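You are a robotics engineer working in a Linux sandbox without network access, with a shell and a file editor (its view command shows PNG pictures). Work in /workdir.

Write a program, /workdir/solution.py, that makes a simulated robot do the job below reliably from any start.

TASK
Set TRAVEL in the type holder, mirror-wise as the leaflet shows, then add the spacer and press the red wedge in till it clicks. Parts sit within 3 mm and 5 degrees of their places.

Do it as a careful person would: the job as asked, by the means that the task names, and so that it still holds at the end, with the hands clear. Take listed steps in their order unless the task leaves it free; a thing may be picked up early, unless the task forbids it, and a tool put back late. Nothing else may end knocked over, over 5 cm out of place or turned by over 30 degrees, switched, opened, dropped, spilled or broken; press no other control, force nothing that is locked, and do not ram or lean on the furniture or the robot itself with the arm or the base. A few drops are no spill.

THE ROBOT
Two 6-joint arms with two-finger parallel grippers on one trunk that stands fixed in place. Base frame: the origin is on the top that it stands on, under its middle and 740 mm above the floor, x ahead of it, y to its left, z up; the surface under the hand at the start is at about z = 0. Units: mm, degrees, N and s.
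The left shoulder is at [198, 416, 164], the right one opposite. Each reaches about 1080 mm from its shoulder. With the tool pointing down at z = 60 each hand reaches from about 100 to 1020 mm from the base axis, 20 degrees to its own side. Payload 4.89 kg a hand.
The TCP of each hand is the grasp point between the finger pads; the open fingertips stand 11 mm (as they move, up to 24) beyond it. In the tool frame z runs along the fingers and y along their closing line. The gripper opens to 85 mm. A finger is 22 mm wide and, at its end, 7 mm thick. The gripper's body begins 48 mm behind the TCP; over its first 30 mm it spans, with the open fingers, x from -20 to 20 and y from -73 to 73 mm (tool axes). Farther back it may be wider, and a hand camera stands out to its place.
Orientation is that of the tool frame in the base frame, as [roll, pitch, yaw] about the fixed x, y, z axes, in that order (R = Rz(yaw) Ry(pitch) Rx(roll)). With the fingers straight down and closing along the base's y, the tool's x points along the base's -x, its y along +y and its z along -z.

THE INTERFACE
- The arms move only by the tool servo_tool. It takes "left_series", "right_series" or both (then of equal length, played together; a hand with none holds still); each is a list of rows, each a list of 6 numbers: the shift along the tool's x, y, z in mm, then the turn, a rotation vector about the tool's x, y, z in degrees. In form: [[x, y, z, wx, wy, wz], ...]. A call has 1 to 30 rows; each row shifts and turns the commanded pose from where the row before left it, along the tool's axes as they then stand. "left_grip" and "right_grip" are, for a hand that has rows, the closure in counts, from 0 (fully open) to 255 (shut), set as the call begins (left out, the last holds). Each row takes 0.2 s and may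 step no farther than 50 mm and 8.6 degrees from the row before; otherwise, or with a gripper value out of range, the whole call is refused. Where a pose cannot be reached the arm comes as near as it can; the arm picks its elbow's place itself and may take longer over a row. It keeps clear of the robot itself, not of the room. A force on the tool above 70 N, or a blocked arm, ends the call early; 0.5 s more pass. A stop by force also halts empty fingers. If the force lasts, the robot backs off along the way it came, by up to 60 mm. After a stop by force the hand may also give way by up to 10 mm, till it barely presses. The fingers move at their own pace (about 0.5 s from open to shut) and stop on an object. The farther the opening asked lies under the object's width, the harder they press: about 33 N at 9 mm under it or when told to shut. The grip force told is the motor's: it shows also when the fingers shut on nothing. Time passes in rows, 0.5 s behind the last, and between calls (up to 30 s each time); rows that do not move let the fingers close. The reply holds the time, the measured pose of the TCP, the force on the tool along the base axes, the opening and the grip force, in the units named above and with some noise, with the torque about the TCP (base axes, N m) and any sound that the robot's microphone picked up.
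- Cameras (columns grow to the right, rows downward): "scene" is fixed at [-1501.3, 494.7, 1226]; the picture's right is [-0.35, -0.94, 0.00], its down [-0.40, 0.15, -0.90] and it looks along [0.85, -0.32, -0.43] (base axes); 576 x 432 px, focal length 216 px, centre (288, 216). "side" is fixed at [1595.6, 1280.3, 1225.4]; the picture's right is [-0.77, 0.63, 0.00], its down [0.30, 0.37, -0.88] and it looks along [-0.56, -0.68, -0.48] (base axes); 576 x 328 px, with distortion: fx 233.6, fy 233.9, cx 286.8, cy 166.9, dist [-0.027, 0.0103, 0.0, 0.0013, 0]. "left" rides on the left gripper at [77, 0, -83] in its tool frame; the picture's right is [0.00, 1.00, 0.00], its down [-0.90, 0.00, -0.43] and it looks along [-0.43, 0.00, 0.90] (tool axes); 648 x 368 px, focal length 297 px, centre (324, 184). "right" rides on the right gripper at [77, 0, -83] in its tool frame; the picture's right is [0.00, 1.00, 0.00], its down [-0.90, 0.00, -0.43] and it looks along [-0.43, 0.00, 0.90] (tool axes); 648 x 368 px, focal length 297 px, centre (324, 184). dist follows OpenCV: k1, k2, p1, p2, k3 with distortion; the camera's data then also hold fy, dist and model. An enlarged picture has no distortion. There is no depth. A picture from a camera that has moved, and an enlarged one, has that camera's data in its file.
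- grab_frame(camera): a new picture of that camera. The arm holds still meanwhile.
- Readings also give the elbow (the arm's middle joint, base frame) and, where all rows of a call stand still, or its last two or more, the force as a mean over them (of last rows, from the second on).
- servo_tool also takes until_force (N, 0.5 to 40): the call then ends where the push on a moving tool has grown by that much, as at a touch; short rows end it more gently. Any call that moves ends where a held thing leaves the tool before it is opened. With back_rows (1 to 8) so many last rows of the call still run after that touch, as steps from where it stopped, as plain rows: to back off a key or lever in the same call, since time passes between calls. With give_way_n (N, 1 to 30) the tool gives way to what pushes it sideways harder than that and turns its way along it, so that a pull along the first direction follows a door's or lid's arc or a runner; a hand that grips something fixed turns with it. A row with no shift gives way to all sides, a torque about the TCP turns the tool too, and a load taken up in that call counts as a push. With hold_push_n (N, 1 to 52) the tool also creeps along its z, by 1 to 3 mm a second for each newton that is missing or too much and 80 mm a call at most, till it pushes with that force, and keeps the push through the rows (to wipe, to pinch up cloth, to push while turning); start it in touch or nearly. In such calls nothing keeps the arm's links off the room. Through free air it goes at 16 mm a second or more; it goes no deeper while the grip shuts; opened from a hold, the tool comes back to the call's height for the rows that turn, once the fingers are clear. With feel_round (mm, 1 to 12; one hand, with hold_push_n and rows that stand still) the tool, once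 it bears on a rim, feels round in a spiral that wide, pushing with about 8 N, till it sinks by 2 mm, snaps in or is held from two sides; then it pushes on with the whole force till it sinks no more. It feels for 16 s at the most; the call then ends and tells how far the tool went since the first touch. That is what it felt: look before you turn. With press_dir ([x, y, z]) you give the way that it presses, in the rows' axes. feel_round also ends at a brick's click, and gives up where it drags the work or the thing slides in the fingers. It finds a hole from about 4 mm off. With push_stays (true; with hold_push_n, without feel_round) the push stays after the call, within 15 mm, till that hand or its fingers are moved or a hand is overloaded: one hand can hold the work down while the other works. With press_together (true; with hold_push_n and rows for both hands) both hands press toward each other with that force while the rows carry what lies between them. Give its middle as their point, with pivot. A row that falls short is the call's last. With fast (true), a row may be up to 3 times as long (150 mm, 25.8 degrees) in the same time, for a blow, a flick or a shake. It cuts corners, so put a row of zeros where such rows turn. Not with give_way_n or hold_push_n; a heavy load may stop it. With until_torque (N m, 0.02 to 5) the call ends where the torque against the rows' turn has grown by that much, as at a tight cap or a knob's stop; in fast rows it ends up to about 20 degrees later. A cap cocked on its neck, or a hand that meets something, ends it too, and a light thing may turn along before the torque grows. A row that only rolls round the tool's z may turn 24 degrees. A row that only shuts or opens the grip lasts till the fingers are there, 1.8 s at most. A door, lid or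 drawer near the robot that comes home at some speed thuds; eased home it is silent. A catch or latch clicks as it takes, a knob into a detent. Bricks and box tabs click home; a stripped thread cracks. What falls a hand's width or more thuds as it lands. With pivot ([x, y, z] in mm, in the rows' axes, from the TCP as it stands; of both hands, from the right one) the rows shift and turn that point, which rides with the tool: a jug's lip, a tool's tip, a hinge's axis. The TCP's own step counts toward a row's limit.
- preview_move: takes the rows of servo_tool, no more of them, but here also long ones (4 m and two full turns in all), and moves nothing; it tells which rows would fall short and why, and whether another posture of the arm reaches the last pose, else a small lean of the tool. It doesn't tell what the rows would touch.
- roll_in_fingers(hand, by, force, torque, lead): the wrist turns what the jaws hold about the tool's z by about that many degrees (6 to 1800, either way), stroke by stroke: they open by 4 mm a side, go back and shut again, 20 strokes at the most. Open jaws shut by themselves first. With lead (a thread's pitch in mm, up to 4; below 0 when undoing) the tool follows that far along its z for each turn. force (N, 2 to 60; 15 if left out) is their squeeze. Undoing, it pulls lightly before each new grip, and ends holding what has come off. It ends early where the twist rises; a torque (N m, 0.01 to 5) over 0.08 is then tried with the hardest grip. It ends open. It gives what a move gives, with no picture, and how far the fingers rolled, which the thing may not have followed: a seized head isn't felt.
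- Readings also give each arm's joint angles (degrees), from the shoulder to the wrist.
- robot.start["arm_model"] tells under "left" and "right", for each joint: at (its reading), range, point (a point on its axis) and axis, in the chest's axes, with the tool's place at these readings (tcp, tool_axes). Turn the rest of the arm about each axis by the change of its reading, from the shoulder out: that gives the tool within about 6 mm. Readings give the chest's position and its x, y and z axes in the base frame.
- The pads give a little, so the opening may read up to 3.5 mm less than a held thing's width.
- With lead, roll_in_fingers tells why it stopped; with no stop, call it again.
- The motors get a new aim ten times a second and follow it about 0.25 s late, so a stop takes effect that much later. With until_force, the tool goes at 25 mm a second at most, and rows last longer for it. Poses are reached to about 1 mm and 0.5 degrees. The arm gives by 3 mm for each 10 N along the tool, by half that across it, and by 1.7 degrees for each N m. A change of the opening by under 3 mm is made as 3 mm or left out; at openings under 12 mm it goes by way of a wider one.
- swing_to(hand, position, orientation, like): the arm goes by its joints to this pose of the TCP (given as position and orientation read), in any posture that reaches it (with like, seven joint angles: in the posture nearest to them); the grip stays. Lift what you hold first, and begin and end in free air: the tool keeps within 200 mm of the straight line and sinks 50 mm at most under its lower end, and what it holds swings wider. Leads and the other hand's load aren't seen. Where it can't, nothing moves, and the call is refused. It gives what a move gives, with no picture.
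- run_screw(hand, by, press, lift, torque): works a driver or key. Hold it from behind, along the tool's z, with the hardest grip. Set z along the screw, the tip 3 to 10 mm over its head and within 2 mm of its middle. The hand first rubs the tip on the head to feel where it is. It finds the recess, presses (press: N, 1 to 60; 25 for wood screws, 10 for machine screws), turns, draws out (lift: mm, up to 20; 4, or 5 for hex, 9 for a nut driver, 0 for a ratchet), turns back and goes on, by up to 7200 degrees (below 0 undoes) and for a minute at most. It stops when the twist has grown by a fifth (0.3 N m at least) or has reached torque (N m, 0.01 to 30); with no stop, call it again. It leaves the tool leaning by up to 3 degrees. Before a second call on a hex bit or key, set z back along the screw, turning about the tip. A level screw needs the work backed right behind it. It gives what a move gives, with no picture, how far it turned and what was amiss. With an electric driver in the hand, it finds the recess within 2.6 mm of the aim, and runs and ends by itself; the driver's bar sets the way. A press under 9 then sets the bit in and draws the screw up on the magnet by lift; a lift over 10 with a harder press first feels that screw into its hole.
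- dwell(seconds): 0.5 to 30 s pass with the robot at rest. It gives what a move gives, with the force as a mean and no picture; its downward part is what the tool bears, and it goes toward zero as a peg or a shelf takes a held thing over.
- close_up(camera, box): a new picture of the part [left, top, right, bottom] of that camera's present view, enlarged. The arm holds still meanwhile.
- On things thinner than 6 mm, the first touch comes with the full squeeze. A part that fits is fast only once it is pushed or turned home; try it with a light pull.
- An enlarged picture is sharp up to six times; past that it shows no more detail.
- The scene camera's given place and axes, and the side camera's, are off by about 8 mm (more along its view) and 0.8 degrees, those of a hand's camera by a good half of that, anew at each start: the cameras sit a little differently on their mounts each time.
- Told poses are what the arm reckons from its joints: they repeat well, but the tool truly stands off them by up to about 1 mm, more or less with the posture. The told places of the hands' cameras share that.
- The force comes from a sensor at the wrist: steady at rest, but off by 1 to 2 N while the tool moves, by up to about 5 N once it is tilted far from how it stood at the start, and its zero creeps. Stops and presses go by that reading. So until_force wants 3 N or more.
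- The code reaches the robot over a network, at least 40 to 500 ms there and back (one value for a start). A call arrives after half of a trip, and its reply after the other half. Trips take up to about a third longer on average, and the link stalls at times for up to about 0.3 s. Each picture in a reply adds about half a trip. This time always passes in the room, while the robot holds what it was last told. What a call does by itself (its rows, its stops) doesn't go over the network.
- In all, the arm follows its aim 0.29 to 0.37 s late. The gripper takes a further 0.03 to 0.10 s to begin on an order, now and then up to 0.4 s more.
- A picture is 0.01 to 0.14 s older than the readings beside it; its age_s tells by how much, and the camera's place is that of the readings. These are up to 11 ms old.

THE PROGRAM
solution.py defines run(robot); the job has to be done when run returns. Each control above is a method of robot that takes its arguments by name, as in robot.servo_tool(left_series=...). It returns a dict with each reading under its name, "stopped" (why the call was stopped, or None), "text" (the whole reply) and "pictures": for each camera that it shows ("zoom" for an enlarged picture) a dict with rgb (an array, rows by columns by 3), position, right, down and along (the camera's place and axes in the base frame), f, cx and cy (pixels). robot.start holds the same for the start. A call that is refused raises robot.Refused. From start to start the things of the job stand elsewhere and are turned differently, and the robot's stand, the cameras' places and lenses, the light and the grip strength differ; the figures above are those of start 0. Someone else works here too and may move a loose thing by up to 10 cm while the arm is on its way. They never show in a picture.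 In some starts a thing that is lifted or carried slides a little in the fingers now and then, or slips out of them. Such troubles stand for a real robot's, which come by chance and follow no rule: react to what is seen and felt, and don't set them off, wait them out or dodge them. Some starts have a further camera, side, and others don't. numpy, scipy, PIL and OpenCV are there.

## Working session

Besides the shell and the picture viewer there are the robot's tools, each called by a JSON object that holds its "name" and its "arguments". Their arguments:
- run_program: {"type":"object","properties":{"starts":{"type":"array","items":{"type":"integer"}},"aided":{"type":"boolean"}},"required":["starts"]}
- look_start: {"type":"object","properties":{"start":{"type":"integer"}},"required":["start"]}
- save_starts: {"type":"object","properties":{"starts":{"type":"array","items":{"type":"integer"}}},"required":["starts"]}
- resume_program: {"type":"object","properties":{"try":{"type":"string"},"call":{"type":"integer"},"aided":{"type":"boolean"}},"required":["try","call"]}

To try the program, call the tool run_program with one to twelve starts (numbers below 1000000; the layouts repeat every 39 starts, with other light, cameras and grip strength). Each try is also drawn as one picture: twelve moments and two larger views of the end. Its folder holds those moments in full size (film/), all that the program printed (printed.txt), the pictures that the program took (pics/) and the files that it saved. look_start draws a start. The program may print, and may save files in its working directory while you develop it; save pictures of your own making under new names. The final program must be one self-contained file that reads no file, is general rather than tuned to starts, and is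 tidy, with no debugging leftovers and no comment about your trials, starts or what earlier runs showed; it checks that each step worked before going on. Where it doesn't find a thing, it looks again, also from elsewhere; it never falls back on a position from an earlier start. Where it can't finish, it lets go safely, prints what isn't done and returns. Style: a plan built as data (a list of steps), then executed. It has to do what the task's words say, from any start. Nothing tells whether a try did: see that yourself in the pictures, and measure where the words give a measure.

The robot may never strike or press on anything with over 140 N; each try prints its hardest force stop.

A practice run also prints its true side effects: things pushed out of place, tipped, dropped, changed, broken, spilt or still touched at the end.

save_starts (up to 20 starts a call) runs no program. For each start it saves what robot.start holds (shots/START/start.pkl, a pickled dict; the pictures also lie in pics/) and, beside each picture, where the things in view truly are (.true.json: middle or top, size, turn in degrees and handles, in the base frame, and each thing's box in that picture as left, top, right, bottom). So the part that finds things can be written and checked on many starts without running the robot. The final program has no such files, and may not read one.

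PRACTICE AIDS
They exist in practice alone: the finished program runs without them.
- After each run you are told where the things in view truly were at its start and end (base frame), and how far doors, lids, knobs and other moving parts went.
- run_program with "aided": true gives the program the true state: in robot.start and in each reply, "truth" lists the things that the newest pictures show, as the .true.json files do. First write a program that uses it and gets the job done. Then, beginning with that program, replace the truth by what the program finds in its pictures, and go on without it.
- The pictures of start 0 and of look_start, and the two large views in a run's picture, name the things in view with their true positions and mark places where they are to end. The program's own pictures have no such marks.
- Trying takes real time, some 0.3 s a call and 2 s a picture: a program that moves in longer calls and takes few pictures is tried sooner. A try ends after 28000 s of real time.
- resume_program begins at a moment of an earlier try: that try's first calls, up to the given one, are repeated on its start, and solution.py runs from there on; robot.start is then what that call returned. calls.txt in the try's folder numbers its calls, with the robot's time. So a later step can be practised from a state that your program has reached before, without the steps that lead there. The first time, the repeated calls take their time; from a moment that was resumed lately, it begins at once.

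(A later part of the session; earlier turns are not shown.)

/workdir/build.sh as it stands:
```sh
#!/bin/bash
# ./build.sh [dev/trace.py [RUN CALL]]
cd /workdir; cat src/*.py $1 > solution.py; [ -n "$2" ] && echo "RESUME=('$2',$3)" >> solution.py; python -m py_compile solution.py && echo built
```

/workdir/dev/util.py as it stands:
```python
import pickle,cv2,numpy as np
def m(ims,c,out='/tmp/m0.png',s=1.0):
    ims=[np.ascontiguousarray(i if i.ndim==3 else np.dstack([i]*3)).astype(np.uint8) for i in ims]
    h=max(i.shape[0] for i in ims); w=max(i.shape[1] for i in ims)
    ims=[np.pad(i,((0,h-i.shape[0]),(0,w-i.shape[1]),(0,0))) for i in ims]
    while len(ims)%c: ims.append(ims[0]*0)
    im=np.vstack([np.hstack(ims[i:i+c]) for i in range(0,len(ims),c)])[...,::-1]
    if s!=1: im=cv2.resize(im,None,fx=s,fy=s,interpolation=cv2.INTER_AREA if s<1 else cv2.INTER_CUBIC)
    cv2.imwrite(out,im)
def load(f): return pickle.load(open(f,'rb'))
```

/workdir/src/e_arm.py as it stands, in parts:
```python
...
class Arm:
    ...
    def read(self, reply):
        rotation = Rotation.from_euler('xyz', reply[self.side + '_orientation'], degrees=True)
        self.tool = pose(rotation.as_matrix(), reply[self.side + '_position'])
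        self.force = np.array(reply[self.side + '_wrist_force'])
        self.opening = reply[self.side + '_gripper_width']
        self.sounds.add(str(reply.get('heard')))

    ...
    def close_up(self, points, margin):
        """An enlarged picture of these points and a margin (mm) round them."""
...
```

```bash
cd /workdir; cat > dev/look1.py <<'E'

def run(robot):
    out={}
    for cam in ('scene','side'):
        p=robot.start['pictures'].get(cam)
        if p is None: continue
        R=np.column_stack([p['right'],p['down'],p['along']]); l=(np.array([150,-150,50])-p['position'])@R
        c=np.array([p['cx'],p['cy']])+p['f']*l[:2]/l[2]; h=np.array(p['rgb'].shape[1::-1])/2/4
        r=robot.close_up(camera=cam,box=np.r_[c-h,c+h].tolist()); cv2.imwrite('z_%s.png'%cam,r['pictures']['zoom']['rgb'][...,::-1])
        print([(t['name'],t.get('middle'),t.get('size')) for t in r.get('truth',[]) if 'brass' not in t['name']])
E
./build.sh dev/look1.py; python - <<'E'
import pickle
d=pickle.load(open('/workdir/shots/1/start.pkl','rb')); print(d['pictures'].keys())
import glob
print([s for s in range(39) if 'side' in pickle.load(open(f'/workdir/shots/{s}/start.pkl','rb'))['pictures']])
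E
```

```text
built
dict_keys(['scene', 'right', 'left', 'side'])
[0, 1, 2, 3, 5, 6, 7, 8, 9, 10, 11, 12, 13, 14, 15, 16, 17, 18, 19, 20, 21, 22, 24, 25, 26, 27, 28, 29, 30, 31, 32, 33, 34, 35, 37, 38]
```

{"name": "run_program", "arguments": {"starts": [1,0], "aided": true}}

```text
start 1: the program ran to its end; ended at 1 s after 2 calls; force stops 0; side effects: none; picture: runs/023_start1/film.png
truly, at the start (base frame, mm): brass letter t type middle [357.0, 439.0, 17.0], turned -106.0 degrees; brass letter r type middle [364.0, 306.0, 17.0], turned 74.0 degrees; brass letter a type middle [440.0, 415.0, 17.0], turned 74.0 degrees; brass letter v type middle [346.0, 399.0, 17.0], turned -106.0 degrees; brass letter e type middle [428.0, 375.0, 17.0], turned -106.0 degrees; brass letter l type middle [398.0, 427.0, 17.0], turned -16.0 degrees; brass letter n type middle [387.0, 387.0, 17.0], turned -106.0 degrees; type case middle [381.0, 367.0, 6.0], turned -106.0 degrees; brass letter f type middle [417.0, 335.0, 17.0], turned -106.0 degrees; brass letter p type middle [375.0, 347.0, 17.0], turned -106.0 degrees; brass letter w type middle [334.0, 358.0, 17.0], turned 74.0 degrees; brass letter k type middle [405.0, 294.0, 17.0], turned -16.0 degrees; brass letter y type middle [323.0, 318.0, 17.0], turned -106.0 degrees
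truly, at the end (base frame, mm): brass letter t type middle [357.0, 439.0, 17.0], turned -106.0 degrees; brass letter r type middle [364.0, 306.0, 17.0], turned 74.0 degrees; brass letter a type middle [440.0, 415.0, 17.0], turned 74.0 degrees; brass letter v type middle [346.0, 399.0, 17.0], turned -106.0 degrees; brass letter e type middle [428.0, 375.0, 17.0], turned -106.0 degrees; brass letter l type middle [398.0, 427.0, 17.0], turned -16.0 degrees; steel spacer middle [97.0, 85.0, 10.0], turned -71.0 degrees; red locking wedge middle [168.0, 180.0, 4.0], turned 29.0 degrees; brass letter n type middle [387.0, 387.0, 17.0], turned -106.0 degrees; type case middle [381.0, 367.0, 6.0], turned -106.0 degrees; brass letter f type middle [417.0, 335.0, 17.0], turned -106.0 degrees; brass letter p type middle [375.0, 347.0, 17.0], turned -106.0 degrees; brass letter w type middle [334.0, 358.0, 17.0], turned 74.0 degrees; brass letter k type middle [405.0, 294.0, 17.0], turned -16.0 degrees; brass letter y type middle [323.0, 318.0, 17.0], turned -106.0 degrees
[('steel spacer', None, [12.0, 17.0, 20.0]), ('type case', None, [205.0, 165.0, 11.0])]
[('steel spacer', None, [12.0, 17.0, 20.0]), ('red locking wedge', None, [14.0, 17.0, 22.0]), ('type case', None, [205.0, 165.0, 11.0])]

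start 0: the program ran to its end; ended at 0 s after 2 calls; force stops 0; side effects: none; picture: runs/023_start0/film.png
truly, at the start (base frame, mm): brass letter t type middle [277.0, 689.0, 17.0], turned -72.0 degrees; brass letter r type middle [356.0, 582.0, 17.0], turned 108.0 degrees; brass letter a type middle [359.0, 715.0, 17.0], turned 108.0 degrees; brass letter v type middle [289.0, 649.0, 17.0], turned -72.0 degrees; brass letter e type middle [371.0, 675.0, 17.0], turned -72.0 degrees; brass letter l type middle [318.0, 702.0, 17.0], turned 18.0 degrees; steel spacer middle [364.0, 285.0, 10.0], turned -24.0 degrees; wooden palm middle [420.0, -163.0, 57.0], turned -90.0 degrees; passport cover middle [410.0, 85.0, 5.0], turned -94.0 degrees; foil order slip middle [535.0, 80.0, 0.0], turned -96.0 degrees; palm block middle [420.0, -168.0, 15.0], turned -90.0 degrees; finger block middle [285.0, -135.0, 10.0], turned -90.0 degrees; brass letter n type middle [330.0, 662.0, 17.0], turned -72.0 degrees
truly, at the end (base frame, mm): brass letter t type middle [277.0, 689.0, 17.0], turned -72.0 degrees; brass letter r type middle [356.0, 582.0, 17.0], turned 108.0 degrees; brass letter a type middle [359.0, 715.0, 17.0], turned 108.0 degrees; brass letter v type middle [289.0, 649.0, 17.0], turned -72.0 degrees; brass letter e type middle [371.0, 675.0, 17.0], turned -72.0 degrees; brass letter l type middle [318.0, 702.0, 17.0], turned 18.0 degrees; steel spacer middle [364.0, 285.0, 10.0], turned -24.0 degrees; red locking wedge middle [198.0, 204.0, 4.0], turned -65.0 degrees; wooden palm middle [420.0, -163.0, 57.0], turned -90.0 degrees; passport cover middle [410.0, 85.0, 5.0], turned -94.0 degrees; foil order slip middle [535.0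, 80.0, 0.0], turned -96.0 degrees; wooden thumb middle [285.0, -39.0, 44.0], turned -90.0 degrees; medium wooden finger middle [285.0, -89.0, 50.0], turned -90.0 degrees; palm block middle [420.0, -168.0, 15.0], turned -90.0 degrees; short wooden finger middle [285.0, -135.0, 42.0], turned -90.0 degrees; long wooden finger middle [285.0, -181.0, 56.0], turned -90.0 degrees
[('steel spacer', None, [12.0, 17.0, 20.0]), ('red locking wedge', None, [14.0, 17.0, 22.0]), ('wooden palm', None, [119.0, 30.0, 85.0]), ('passport cover', None, [98.0, 138.0, 9.0]), ('foil order slip', None, [100.0, 65.0, 1.0]), ('wooden thumb', None, [35.0, 19.0, 70.0]), ('medium wooden finger', None, [17.0, 16.0, 87.0]), ('palm block', None, [75.0, 60.0, 29.0]), ('short wooden finger', None, [17.0, 16.0, 71.0]), ('long wooden finger', None, [17.0, 16.0, 99.0])]
[('steel spacer', None, [12.0, 17.0, 20.0]), ('red locking wedge', None, [14.0, 17.0, 22.0]), ('wooden palm', None, [119.0, 30.0, 85.0]), ('passport cover', None, [98.0, 138.0, 9.0]), ('foil order slip', None, [100.0, 65.0, 1.0]), ('wooden thumb', None, [35.0, 19.0, 70.0]), ('medium wooden finger', None, [17.0, 16.0, 87.0]), ('palm block', None, [75.0, 60.0, 29.0]), ('short wooden finger', None, [17.0, 16.0, 71.0]), ('long wooden finger', None, [17.0, 16.0, 99.0])]
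```

```bash
cd /workdir; python - <<'E'
exec(open('/workdir/dev/env.py').read())
m([cv2.resize(cv2.imread(f'runs/023_start{s}/z_{c}.png')[...,::-1],(640,440)) for s in (1,0) for c in ('scene','side')],2)
E
```

```text
(no output)
```

View /tmp/m0.png

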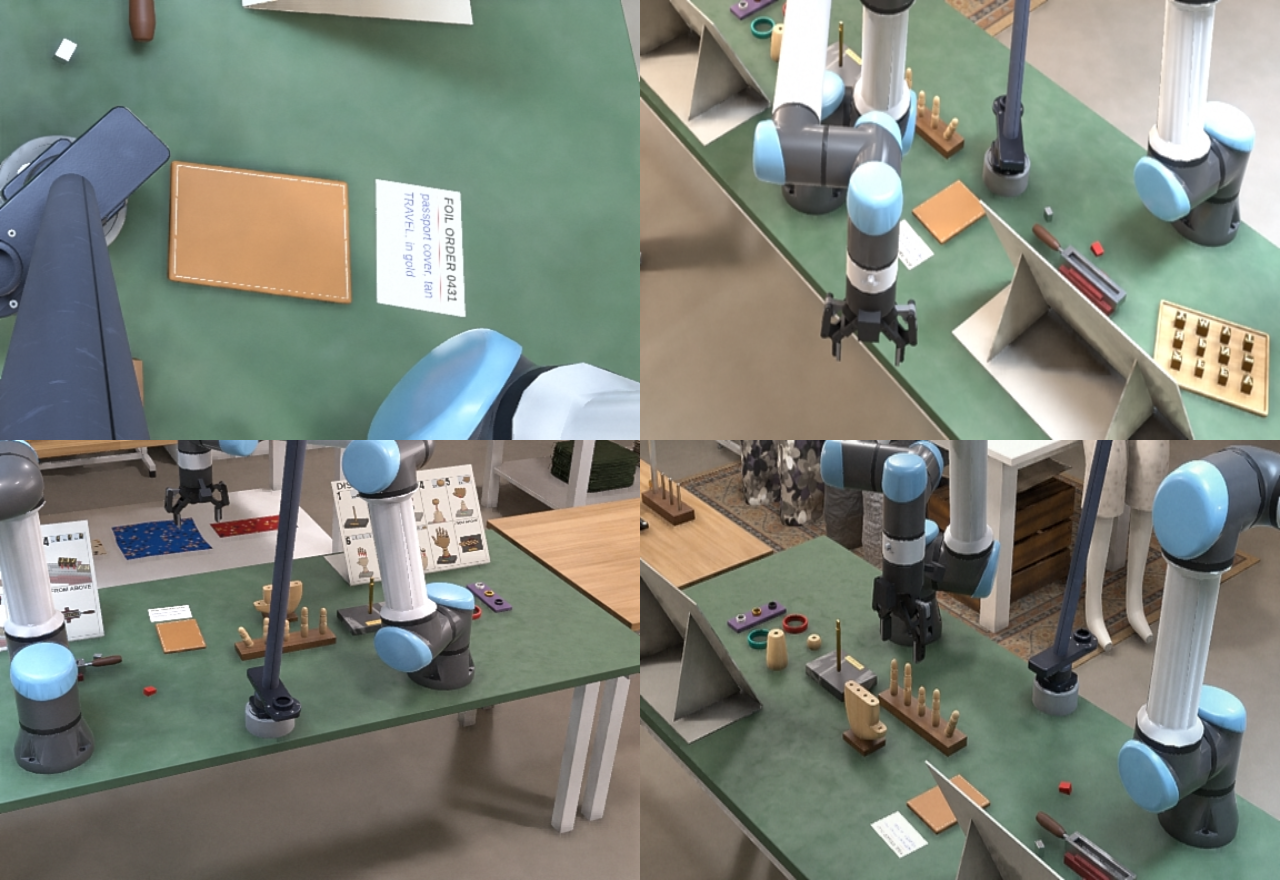

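```bash
cd /workdir; cat > dev/lg.sh <<'E'
#!/bin/bash
# compact log: dev/lg.sh RUN from to
sed -n "$2,$3p" /workdir/runs/$1/log.txt | grep -v "    pic \|  resight" | sed -e 's/stopped in row \([0-9]*\) ([a-z]* hand): /STOP /; s/; the commanded.*//; s/the force on the tool changed.*/touch/; s/ miss \[[^]]*\]//; s/open None //; s/{} //; s/until_force/uf/; s/  */ /g; s/\[ /[/g; s/\. / /g; s/\.\]/]/g' | cut -c1-190
E
chmod +x dev/lg.sh; grep -n "STEP\|TROUBLE" runs/022_start0/log.txt | cut -c1-120 | head -32
```

```text
1:   0.1 STEP find the holder call 0
110:  23.4 STEP find the parts call 21
153:  65.7 STEP set the T call 55
181:  85.8 STEP set the R call 71
193:  94.6 TROUBLE set the R stopped in row 6 (left hand): the held thing left the tool; the commanded pose is now the m
194:  94.6 STEP recover call 77
199:  97.2 TROUBLE recover the fingers are 6.0 mm apart: the part is not squarely between them
200:  97.2 STEP recover call 79
205:  98.4 TROUBLE recover the fingers are 6.0 mm apart: the part is not squarely between them
206:  98.4 STEP recover call 81
211: 101.4 TROUBLE recover the fingers are 6.0 mm apart: the part is not squarely between them
212: 101.4 STEP set the R call 83
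221: 105.8 TROUBLE set the R it has shifted
222: 105.8 STEP recover call 86
228: 110.4 TROUBLE recover the fingers are 24.8 mm apart: the part is not squarely between them
229: 110.4 STEP recover call 89
234: 111.7 TROUBLE recover the fingers are 24.8 mm apart: the part is not squarely between them
235: 111.7 STEP recover call 91
240: 113.3 TROUBLE recover the fingers are 24.8 mm apart: the part is not squarely between them
241: 113.3 STEP set the R call 93
266: 133.5 STEP set the R call 107
287: 149.7 TROUBLE set the R it did not come up against the row
288: 149.7 STEP recover call 119
303: 159.3 STEP set the R call 127
322: 169.2 TROUBLE set the R it stopped 26 mm above the bottom of the channel
323: 169.2 STEP recover call 137
338: 178.0 STEP set the R call 145
362: 192.6 STEP set the R call 158
381: 206.9 TROUBLE set the R it stopped 27 mm above the bottom of the channel
382: 206.9 STEP recover call 168
397: 216.8 STEP set the R call 176
421: 231.2 STEP set the R call 189
```

```bash
cd /workdir; dev/lg.sh 022_start0 160 193; dev/lg.sh 022_start0 212 221;  dev/lg.sh 022_start0 241 290; grep "held pic" runs/022_start0/log.txt | head -5 | cut -c1-60
```

```text
 72.1 confirms pic34 T Fit([277.4 689.1 4.9][0 0 -72.4] 1.00 120) leg 0.61 True 
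 72.7 send left 3 -> [276.6 693 71.7][-179.8 -0.1 107.5] F [-0.6 1.1 0.3] w 25.2 
 73.5 send left 6 {'uf': 5} -> [276.2 692.9 42 ][179.8 0.1 107.5] F [-0.8 0.8 -0.2] w 25.6 
 74.6 send left 1 open 5.0 -> [276.3 692.9 42.1][179.8 0.1 107.5] F [-0.6 0.8 -0.3] w 16.8 
 76.1 send left 6 -> [276.3 692.5 92.4][179.8 0.1 107.5] F [-0.7 0.1 -0.4] w 16.8 
 76.1 insert T G([-4 0 37.2][180 0 180] w17 c0)
 78.8 send left 15 -> [321.1 347.1 98.2][-179.6 0.1 90.2] F [0.1 1.1 0.1] w 16.8 slot [-2.86 0.09 34.94] 
 79.4 held pic35 T 0.85 [0.58 0.75 -3.87 0 -1.31 0 ]
 79.4 rim 0.63 13 [0.04 0.05 0 0 0 0.07]
 80.2 send left 2 -> [320 347.7 96.8][179.8 -1.4 90.2] F [-0.2 1.6 -0.6] w 16.8 slot [-3.7 0.14 29.56] 
 82.3 send left 11 {'uf': 5} -> [320.1 347 65.8][179.9 -1.3 90.2] F [-0.5 0.7 1.9] w 16.8 slot [-2.93 0.17 -1.44] STOP touch
 82.8 send left 1 -> [320.1 347.1 66.8][179.8 -1.3 90.2] F [-0.4 1.4 -0.3] w 16.8 slot [-3.03 0.24 -0.44] 
 83.9 send left 4 {'uf': 4} -> [320.1 342.7 65.9][179.8 -1.4 90.2] F [-1.3 2.5 0 ] w 16.8 slot [1.3 0.24 -1.34] STOP touch
 83.9 release T G([-3.9 -0.8 41.2][180 -1.3 180 ] w17 c0) [320.9 340.1 26.1][0 0 -89.9]
 84.6 send left 1 open 24.0 -> [320.1 342.7 65.8][179.8 -1.4 90.2] F [-1 1.6 -0.1] w 24.1 slot [1.3 0.24 -1.44] 
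 85.3 send left 4 -> [320.2 342.7 116.4][179.8 -1.4 90.2] F [0.4 0.6 -1 ] w 24.1 
 85.8 confirms pic36 T Fit([320.9 340.5 26.2][0 0 -89.5] 0.98 93) leg 0.68 True [-0.29 0.16 0.07 0 0 0.42]
 85.8 STEP set the R call 71
 85.8 advance R
 86.5 next_move -> [left,[355.7 582.2 5.1][0 0 107.8],G([-3.5 0 37.2][180 0 180] w17 c0),None]
 86.5 pick R [355.7 582.2 5.1][0 0 107.8] G([-3.5 0 37.2][180 0 180] w17 c0)
 89.8 send left 29 open 25.0 -> [356.8 578.7 92.4][179.7 -0.1 -72.2] F [-0.7 0.5 -0.5] w 24.1 
 90.4 confirms pic37 R Fit([356.2 582.1 4.9][0 0 107.5] 0.97 118) leg 0.81 True 
 91.1 send left 3 -> [357 578.6 72.2][179.9 0.3 -72.7] F [-0.5 1.2 -0.3] w 24.1 
 92.1 send left 7 {'uf': 5} -> [357.4 579.1 42.1][180 0.3 -72.7] F [-0.9 0.8 0.8] w 24.1 
 93.0 send left 1 open 5.0 -> [357.4 579.1 42.2][179.7 -0.1 -72.2] F [-1 1.3 0.8] w 16.8 
 94.6 send left 6 -> [357.1 578.2 92.5][179.9 0 -72.4] F [-0.4 0.8 -0.2] w 6.0 STOP the held thing left the tool
 94.6 TROUBLE set the R STOP the held thing left the tool
 101.4 STEP set the R call 83
 101.4 advance R
 101.4 next_move -> [left,[356.2 582.1 4.9][0 0 107.5],G([-3.5 0 37.2][180 0 180] w17 c0),None]
 101.4 pick R [356.2 582.1 4.9][0 0 107.5] G([-3.5 0 37.2][180 0 180] w17 c0)
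 104.6 send left 30 open 25.0 -> [357.8 578.7 231.1][180 0 -72.4] F [0 1.5 0.2] w 24.8 
 105.3 send left 4 open 25.0 -> [356.8 578.8 92.3][-180 0 -72.5] F [-0.7 1.5 -0.2] w 24.8 
 105.8 confirms pic38 R Fit([361.9 580.7 4.8][0 0 101.9] 1.00 126) leg 0.73 True 
 105.8 TROUBLE set the R it has shifted
 113.3 STEP set the R call 93
 113.3 advance R
 113.6 next_move -> [left,[361.9 580.7 4.8][0 0 101.9],G([0 0 32.2][180 0 90] w16 c0),[430 210 0.1][0 0 0]]
 113.7 pick R [361.9 580.7 4.8][0 0 101.9] G([0 0 32.2][180 0 90] w16 c0)
 116.5 send left 26 open 24.35 -> [363.8 580.7 86 ][-179.6 0 -168.1] F [0.1 0.9 0 ] w 24.8 
 117.2 confirms pic39 R Fit([362.2 580.5 4.6][0 0 101.8] 1.00 125) leg 0.69 True 
 117.8 send left 3 -> [363 580.1 67 ][-179.9 -0.3 -168.7] F [0.1 0.5 0 ] w 24.8 
 118.7 send left 7 {'uf': 5} -> [362.9 580.5 36.1][179.7 -0.1 -168.2] F [-0.1 1.4 0.2] w 24.8 
 119.7 send left 1 open 4.350000000000001 -> [362.9 580.5 36.2][-180 0.3 -168.1] F [-0.1 1.1 0.2] w 16.4 
 121.3 send left 6 -> [362.8 580.4 87.4][-180 -0.3 -168.1] F [0.6 1.1 -0.7] w 16.4 
 121.3 put_down R G([0 0 32.2][180 0 90] w16 c0) [430 210 0.1][0 0 0]
 126.6 send left 30 -> [429.1 209.7 236.9][179.9 -0.1 89.9] F [-0.6 1.1 0.4] w 16.4 
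 128.2 send left 5 -> [429 209.5 81.7][179.9 -0.1 89.9] F [-0.9 1.7 -0.1] w 16.4 
 128.7 held pic40 R 0.90 [0.65 0.52 -0.5 -1 0 0 ]
 129.8 send left 3 -> [428.8 210.3 48.4][179.9 -0.1 89.9] F [-0.3 0.4 0.4] w 16.4 
 131.7 send left 10 {'uf': 4} -> [429.6 210.2 31.2][180 -0.1 89.9] F [-0.1 0.8 0.3] w 16.4 STOP touch
 131.7 release R G([-0.7 0 32.2][180 0 90] w16 c0) [430 210 0.1][0 0 0]
 132.3 send left 1 open 23.35 -> [429.6 210.1 31.1][180 -0.1 89.9] F [-0.4 0.9 -0.2] w 23.1 
 133.0 send left 4 -> [429.3 210.3 80.9][179.9 -0.1 89.9] F [-0.9 1.3 0 ] w 23.1 
 133.5 confirms pic41 R Fit([429.9 212.2 -0.2][0 0 -0.2] 0.99 123) leg 0.75 True 
 133.5 STEP set the R call 107
 133.5 advance R
 133.5 next_move -> [left,[429.9 212.2 -0.2][0 0 -0.2],G([-6.8 0 38.2][180 10 180] w17 c10),None]
 133.5 pick R [429.9 212.2 -0.2][0 0 -0.2] G([-6.8 0 38.2][180 10 180] w17 c10)
 136.4 send left 29 open 25.0 -> [423.1 212.7 88.3][180 9.8 179.8] F [0.3 1.3 0.1] w 26.4 
 137.0 confirms pic42 R Fit([430.2 212.3 -0.3][0 0 -0.2] 0.90 102) leg 0.67 True 
 137.7 send left 3 -> [423 212.5 68 ][180 9.8 179.8] F [-0.2 1 -0.1] w 26.4 
 138.6 send left 7 {'uf': 5} -> [423.9 212.4 38.1][180 9.8 179.8] F [-0.2 1 -0.1] w 26.0 
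 139.2 send left 1 open 5.0 -> [423.7 212.4 38.1][-179.9 10.3 179.8] F [-0.1 0.8 0.4] w 16.8 
 140.5 send left 6 -> [422.7 212 88.5][180 9.9 179.8] F [-0.7 1.3 -1.1] w 16.8 
 140.5 insert R G([-6.8 0 38.2][180 10 180] w17 c10)
 144.6 send left 24 -> [320 365.5 99.9][179.9 9.9 90.1] F [0.3 0.2 -0.5] w 16.8 slot [-2.74 -0.68 35.64] 
 145.2 held pic43 R 0.90 [2.08 0.84 -2.75 -0 -0.07 0 ]
 145.2 rim 0.61 12 [-0 0.05 0 0 0 0.03]
 145.9 send left 2 -> [319.8 367.9 96.8][179.9 9.9 90.1] F [0.4 1.6 -0.9] w 16.8 slot [-3.05 -0.03 29.79] 
 148.1 send left 11 {'uf': 5} -> [319.9 367.9 64.6][179.9 9.9 90.1] F [0.3 0.1 -0.2] w 16.8 slot [-3.05 0.07 -2.41] 
 148.7 send left 1 -> [319.9 367.8 64.6][179.9 9.9 90.1] F [0.1 0 0.3] w 16.8 slot [-2.95 0.07 -2.41] 
 149.7 send left 4 {'uf': 4} -> [319.9 362.4 65 ][179.9 9.9 90.1] F [0.4 1.8 -0.1] w 16.8 slot [2.45 0.07 -2.01] 
 149.7 TROUBLE set the R it did not come up against the row
 149.7 STEP recover call 119
 149.7 recover 
 151.0 send left 4 -> [319.2 361.6 110.4][180 9.9 90.1] F [0.6 0.7 -0.1] w 16.8 slot [3.25 -0.7 43.38] 
  79.4    held pic35 T 0.85 [ 0.58  0.75 -3.87  0.   -1.31  
 128.7    held pic40 R 0.90 [ 0.65  0.52 -0.5  -1.    0.    
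 145.2    held pic43 R 0.90 [ 2.08  0.84 -2.75 -0.   -0.07  
 154.4    held pic44 R 0.82 [ 1.16 -0.32 -0.46  0.   -0.24 -
 167.4    held pic47 R 0.90 [ 1.74  0.84 -2.47  0.   -0.54 -
```

```bash
cd /workdir; for r in 022_start1 022_start13; do grep -n "TROUBLE\|next_move" runs/$r/log.txt | cut -c1-170 | tail -14; done
```

```text
141:  78.1    next_move  -> [left,[357.1 438.7   5.1][   0.    0. -106.],G([-4.   0.  37.2][180.   0. 180.] w17 c0),None]
169: 103.7    next_move  -> [left,[364.1 306.1   5. ][ 0.   0.  74.3],G([-3.5  0.  37.2][180.   0. 180.] w17 c0),None]
197: 130.1    next_move  -> [left,[439.6 415.3   5. ][ 0.   0.  74.1],G([-3.2  0.  37.2][180.   0. 180.] w17 c0),None]
228: 163.8    next_move  -> [left,[345.7 398.4   5. ][   0.     0.  -105.9],G([-3.8  0.  37.2][180.   0. 180.] w17 c0),None]
255: 183.6    next_move  -> [left,[428.1 375.    5. ][   0.     0.  -105.5],G([-4.2  0.  37.2][180.   0. 180.] w17 c0),None]
286: 211.6    next_move  -> [left,[398.3 427.    5. ][  0.   0. -16.],G([-4.5  0.  37.2][180.   0. 180.] w17 c0),None]
313: 235.9    next_move  -> [left,[97.3 84.3  0.3][  0.    0.  -71.2],G([ 0.   0.  31.1][180.   0.  90.] w12 c0),[ 80. 150.   0.][0. 0. 0.]]
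325: 244.5 TROUBLE set the spacer stopped in row 11 (left hand): the held thing left the tool; the commanded pose is now the measured one
349: 261.9    next_move  -> [left,[ 64.7 141.6   6. ][30. 90.  0.],G([-21.6   0.   22.5][180. -60.   0.] w17 c60),[210. 300.   0.][   0.    0. -150.]]
375: 294.8 TROUBLE set the spacer it did not stay as it was put
398: 315.3    next_move  -> [right,[235.4 314.2   6.4][149.7  90.    0. ],G([-19.6   0.   29.6][180. -45.   0.] w17 c48),[210. 300.   0.][ 0.  0. 30.]]
477: 377.0    next_move  -> [right,[209.9 300.4  -0.1][ 0.   0.  29.7],G([-5.5  0.  37.2][180.   0. 180.] w17 c0),None]
524: 408.6    next_move  -> [left,[178.6 184.5   2.1][  0.  -77.1  28.6],G([20.7  0.  26.3][180.  -53.5 180. ] w17 c54),[170.  260.    0.2][0. 0. 0.]]
552: 443.2    next_move  -> [right,[169.2 259.3   0.1][ 0.   0.  -0.2],G([-4.8  0.  37.2][180.   0. 180.] w17 c0),None]
281: 201.0    next_move  -> [left,[372.  472.9   5.2][  0.    0.  -20.3],G([-4.5  0.  37.2][180.   0. 180.] w17 c0),None]
308: 230.2    next_move  -> [left,[184.9  53.2   0.2][ 0.  0. -7.],G([20.4  0.  27.3][180. -30. 180.] w17 c48),[160.  250.    0.1][0. 0. 0.]]
333: 254.0    next_move  -> [right,[156.4 251.3   0. ][ 0.   0.  -0.2],G([-5.5  0.  37.2][180.   0. 180.] w17 c0),None]
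393: 286.5 TROUBLE set the spacer it is no longer where it was
412: 301.5 TROUBLE set the spacer stopped in row 22 (right hand): the arm was blocked (upper arm on something outside); the commanded pose is now the measured one
429: 313.6 TROUBLE set the spacer stopped in row 27 (right hand): the arm was blocked (upper arm on something outside); the commanded pose is now the measured one
454: 336.9    next_move  -> [right,[205.  208.9   0.4][   0.    -0.  -176.7],G([-5.5  0.  37.2][180.   0. 180.] w17 c0),None]
505: 368.1    next_move  -> [right,[106.5 153.8   1.6][  0.  -77.1 101.9],G([17.9  0.  33.4][180.   38.5   0. ] w17 c39),[160. 250.   0.][0. 0. 0.]]
514: 373.3 TROUBLE set the wedge the fingers met something on the way down
534: 391.6 TROUBLE set the wedge stopped in row 25 (right hand): the arm was blocked (upper arm on something outside); the commanded pose is now the measured one
558: 413.6    next_move  -> [right,[106.2 155.    2. ][ -0.  -77.1 101.9],G([17.9  0.  33.4][180.   38.5   0. ] w17 c39),[160. 250.   0.][0. 0. 0.]]
567: 420.9 TROUBLE set the wedge the fingers met something on the way down
591: 445.4    next_move  -> [right,[106.4 155.    1.9][ -0.  -77.1 102. ],G([17.9  0.  33.4][180.  -38.5 180. ] w17 c39),[160. 250.   0.][0. 0. 0.]]
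616: 470.5    next_move  -> [right,[158.9 250.2   0. ][0.  0.  0.2],G([-4.8  0.  37.2][180.   0. 180.] w17 c0),None]
```

```bash
cd /workdir; dev/lg.sh 022_start1 349 374; echo; dev/lg.sh 022_start13 505 514;  dev/lg.sh 022_start13 562 567; dev/lg.sh 022_start13 596 614
```

```text
 261.9 next_move -> [left,[64.7 141.6 6 ][30 90 0],G([-21.6 0 22.5][180 -60 0] w17 c60),[210 300 0][0 0 -150]]
 261.9 pick spacer [64.7 141.6 6 ][30 90 0] G([-21.6 0 22.5][180 -60 0] w17 c60)
 265.7 send left 30 open 25.0 -> [48.6 133.1 220.1][-161.4 -2.8 41.4] F [1 -1 1.4] w 25.3 
 267.9 send left 19 open 25.0 -> [84.2 130.7 77.2][-179.7 30 -29.9] F [2.6 -1.4 1.4] w 25.3 
 268.6 confirms pic63 spacer Fit([63.4 142.5 5.9][30.4 90 0 ] 0.96 69) True 
 269.5 send left 3 -> [82.8 130.9 57.7][-179.7 29.9 -29.9] F [2.2 -1.8 1.3] w 25.3 
 270.7 send left 7 {'uf': 5} -> [82.9 131.1 27.9][179.7 30.1 -30.6] F [2.1 -1.3 1.5] w 25.3 
 271.7 send left 1 open 5.0 -> [82.9 131.1 27.9][179.7 30 -30.6] F [2.2 -0.8 1.2] w 16.7 
 273.5 send left 6 -> [82.3 131.7 77.6][-179.6 30.2 -30.3] F [2.1 -1.2 0.2] w 16.7 
 273.5 put_down spacer G([-21.6 0 22.5][180 -60 0] w17 c60) [210 300 0][0 0 -150]
 279.4 send left 30 -> [174.2 199.1 299.5][-138.7 9.3 71.8] F [2 -1.9 -0.8] w 16.7 
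 285.1 send left 30 -> [226.3 300.6 299.8][-165.2 -57.3 -171 ] F [1.3 -1.4 -2.7] w 16.7 
 287.5 send left 10 -> [228.2 310.3 72.1][-180 -60.2 -150.1] F [1.1 -0.9 -3.4] w 16.7 
 288.3 held pic64 spacer 1.00 [2.24 -0.29 -2.27 -0 -1.06 0 ]
 289.8 send left 3 -> [231.1 311.5 41.6][-179.8 -58.9 -150.3] F [1.3 -1.5 -2.5] w 16.7 
 292.1 send left 10 {'uf': 4} -> [230.7 311.7 28.7][179.9 -58.9 -150.1] F [1.4 -0.8 -2.6] w 16.7 STOP touch
 292.1 release spacer G([-23.6 0.3 25.2][180 -58.9 -0 ] w17 c60) [210 300 0][0 0 -150]
 293.1 send left 1 open 24.0 -> [230.5 311.6 28.7][180 -58.8 -150.1] F [1.6 -0.5 -2.5] w 23.5 
 294.2 send left 4 -> [230.2 311.5 78.9][180 -58.7 -150.1] F [1.6 -0.9 -2.6] w 23.5 
 294.8 confirms pic65 spacer Fit([214.3 303.1 0 ][0 0 -150.3] 0.26 -24) False 
 294.8 lose spacer [210 300 0.01]

 368.1 next_move -> [right,[106.5 153.8 1.6][0 -77.1 101.9],G([17.9 0 33.4][180 38.5 0 ] w17 c39),[160 250 0][0 0 0]]
 368.1 pick wedge [106.5 153.8 1.6][0 -77.1 101.9] G([17.9 0 33.4][180 38.5 0 ] w17 c39)
 370.6 send right 17 open 25.0 -> [112.4 125.8 77.1][-180 -38.5 102.1] F [-0.2 -0.7 -0.4] w 25.6 
 371.3 confirms pic91 wedge Fit([106.1 155.2 -1.7][-0 -77.1 102 ] 1.00 61) True 
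 372.0 send right 2 -> [112 126.7 53.7][180 -38.4 102.2] F [-0.8 -0.6 0.1] w 25.2 
 373.3 send right 7 {'uf': 5} -> [112.1 126.7 25.7][180 -38.4 102.2] F [0.4 -0.1 0.7] w 25.2 STOP touch
 373.3 lose wedge [106.13 155.19 -1.72]
 373.3 TROUBLE set the wedge the fingers met something on the way down
 418.4 confirms pic106 wedge Fit([106.1 155.5 -1.5][-0 -77.1 102.1] 1.00 61) True 
 419.4 send right 3 -> [112.1 127.4 53.7][179.9 -38.6 102 ] F [0.1 -0.4 0.1] w 25.2 
 420.9 send right 7 {'uf': 5} -> [112.4 127.1 25.7][-180 -38.6 102 ] F [0.3 -0.8 0.2] w 25.2 STOP touch
 420.9 lose wedge [106.09 155.49 -1.49]
 420.9 TROUBLE set the wedge the fingers met something on the way down
 452.4 send right 3 -> [112.4 127.2 56.8][-180 38.6 -77.6] F [-0.1 -0.4 0.1] w 25.2 
 453.5 send right 7 {'uf': 5} -> [112.4 127.7 26 ][-180 38.6 -77.6] F [-0.2 -0.4 -0.1] w 25.2 
 454.4 send right 1 open 5.0 -> [112.4 127.7 26.1][-180 38.6 -77.6] F [-0.6 -0.7 0.4] w 16.8 
 456.1 send right 6 -> [112.3 127.3 76 ][180 38.6 -78.2] F [0.1 -1 -1 ] w 16.8 
 456.1 put_down wedge G([17.9 0 33.4][180 -38.5 180 ] w17 c39) [160 250 0][0 0 0]
 462.0 send right 30 -> [176.2 245.9 83.1][169.7 -34.3 -167 ] F [-0.5 1.7 -0.1] w 16.8 
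 463.3 send right 4 -> [178.3 250 83.3][179.9 -38.3 -179.9] F [-0.1 1.8 -0.5] w 16.8 
 464.0 held pic116 wedge 0.96 [-0.28 0.67 2.37 0 -2.67 -0 ]
 465.4 send right 3 -> [178 249.9 49.1][-179.9 -38.8 -180 ] F [-0.6 2.2 -0.1] w 16.8 
 467.9 send right 10 {'uf': 4} -> [177.5 249.7 31.6][-179.9 -38.8 -180 ] F [-0.5 1.9 1.1] w 16.8 STOP touch
 467.9 release wedge G([17.9 -0.7 33.4][180 -38.5 180 ] w17 c39) [160 250 0][0 0 0]
 468.9 send right 1 open 24.0 -> [177.5 249.7 31.5][-179.9 -38.8 -180 ] F [-0.4 2 0.5] w 24.1 
 469.8 send right 4 -> [177.6 249.3 81.8][-179.9 -38.7 -180 ] F [-0.4 1.7 -0.2] w 24.1 
 470.4 confirms pic117 wedge Fit([158.9 250.2 0 ][0 0 0.2] 1.00 40) True 
 470.4 STEP set the wedge call 304
```

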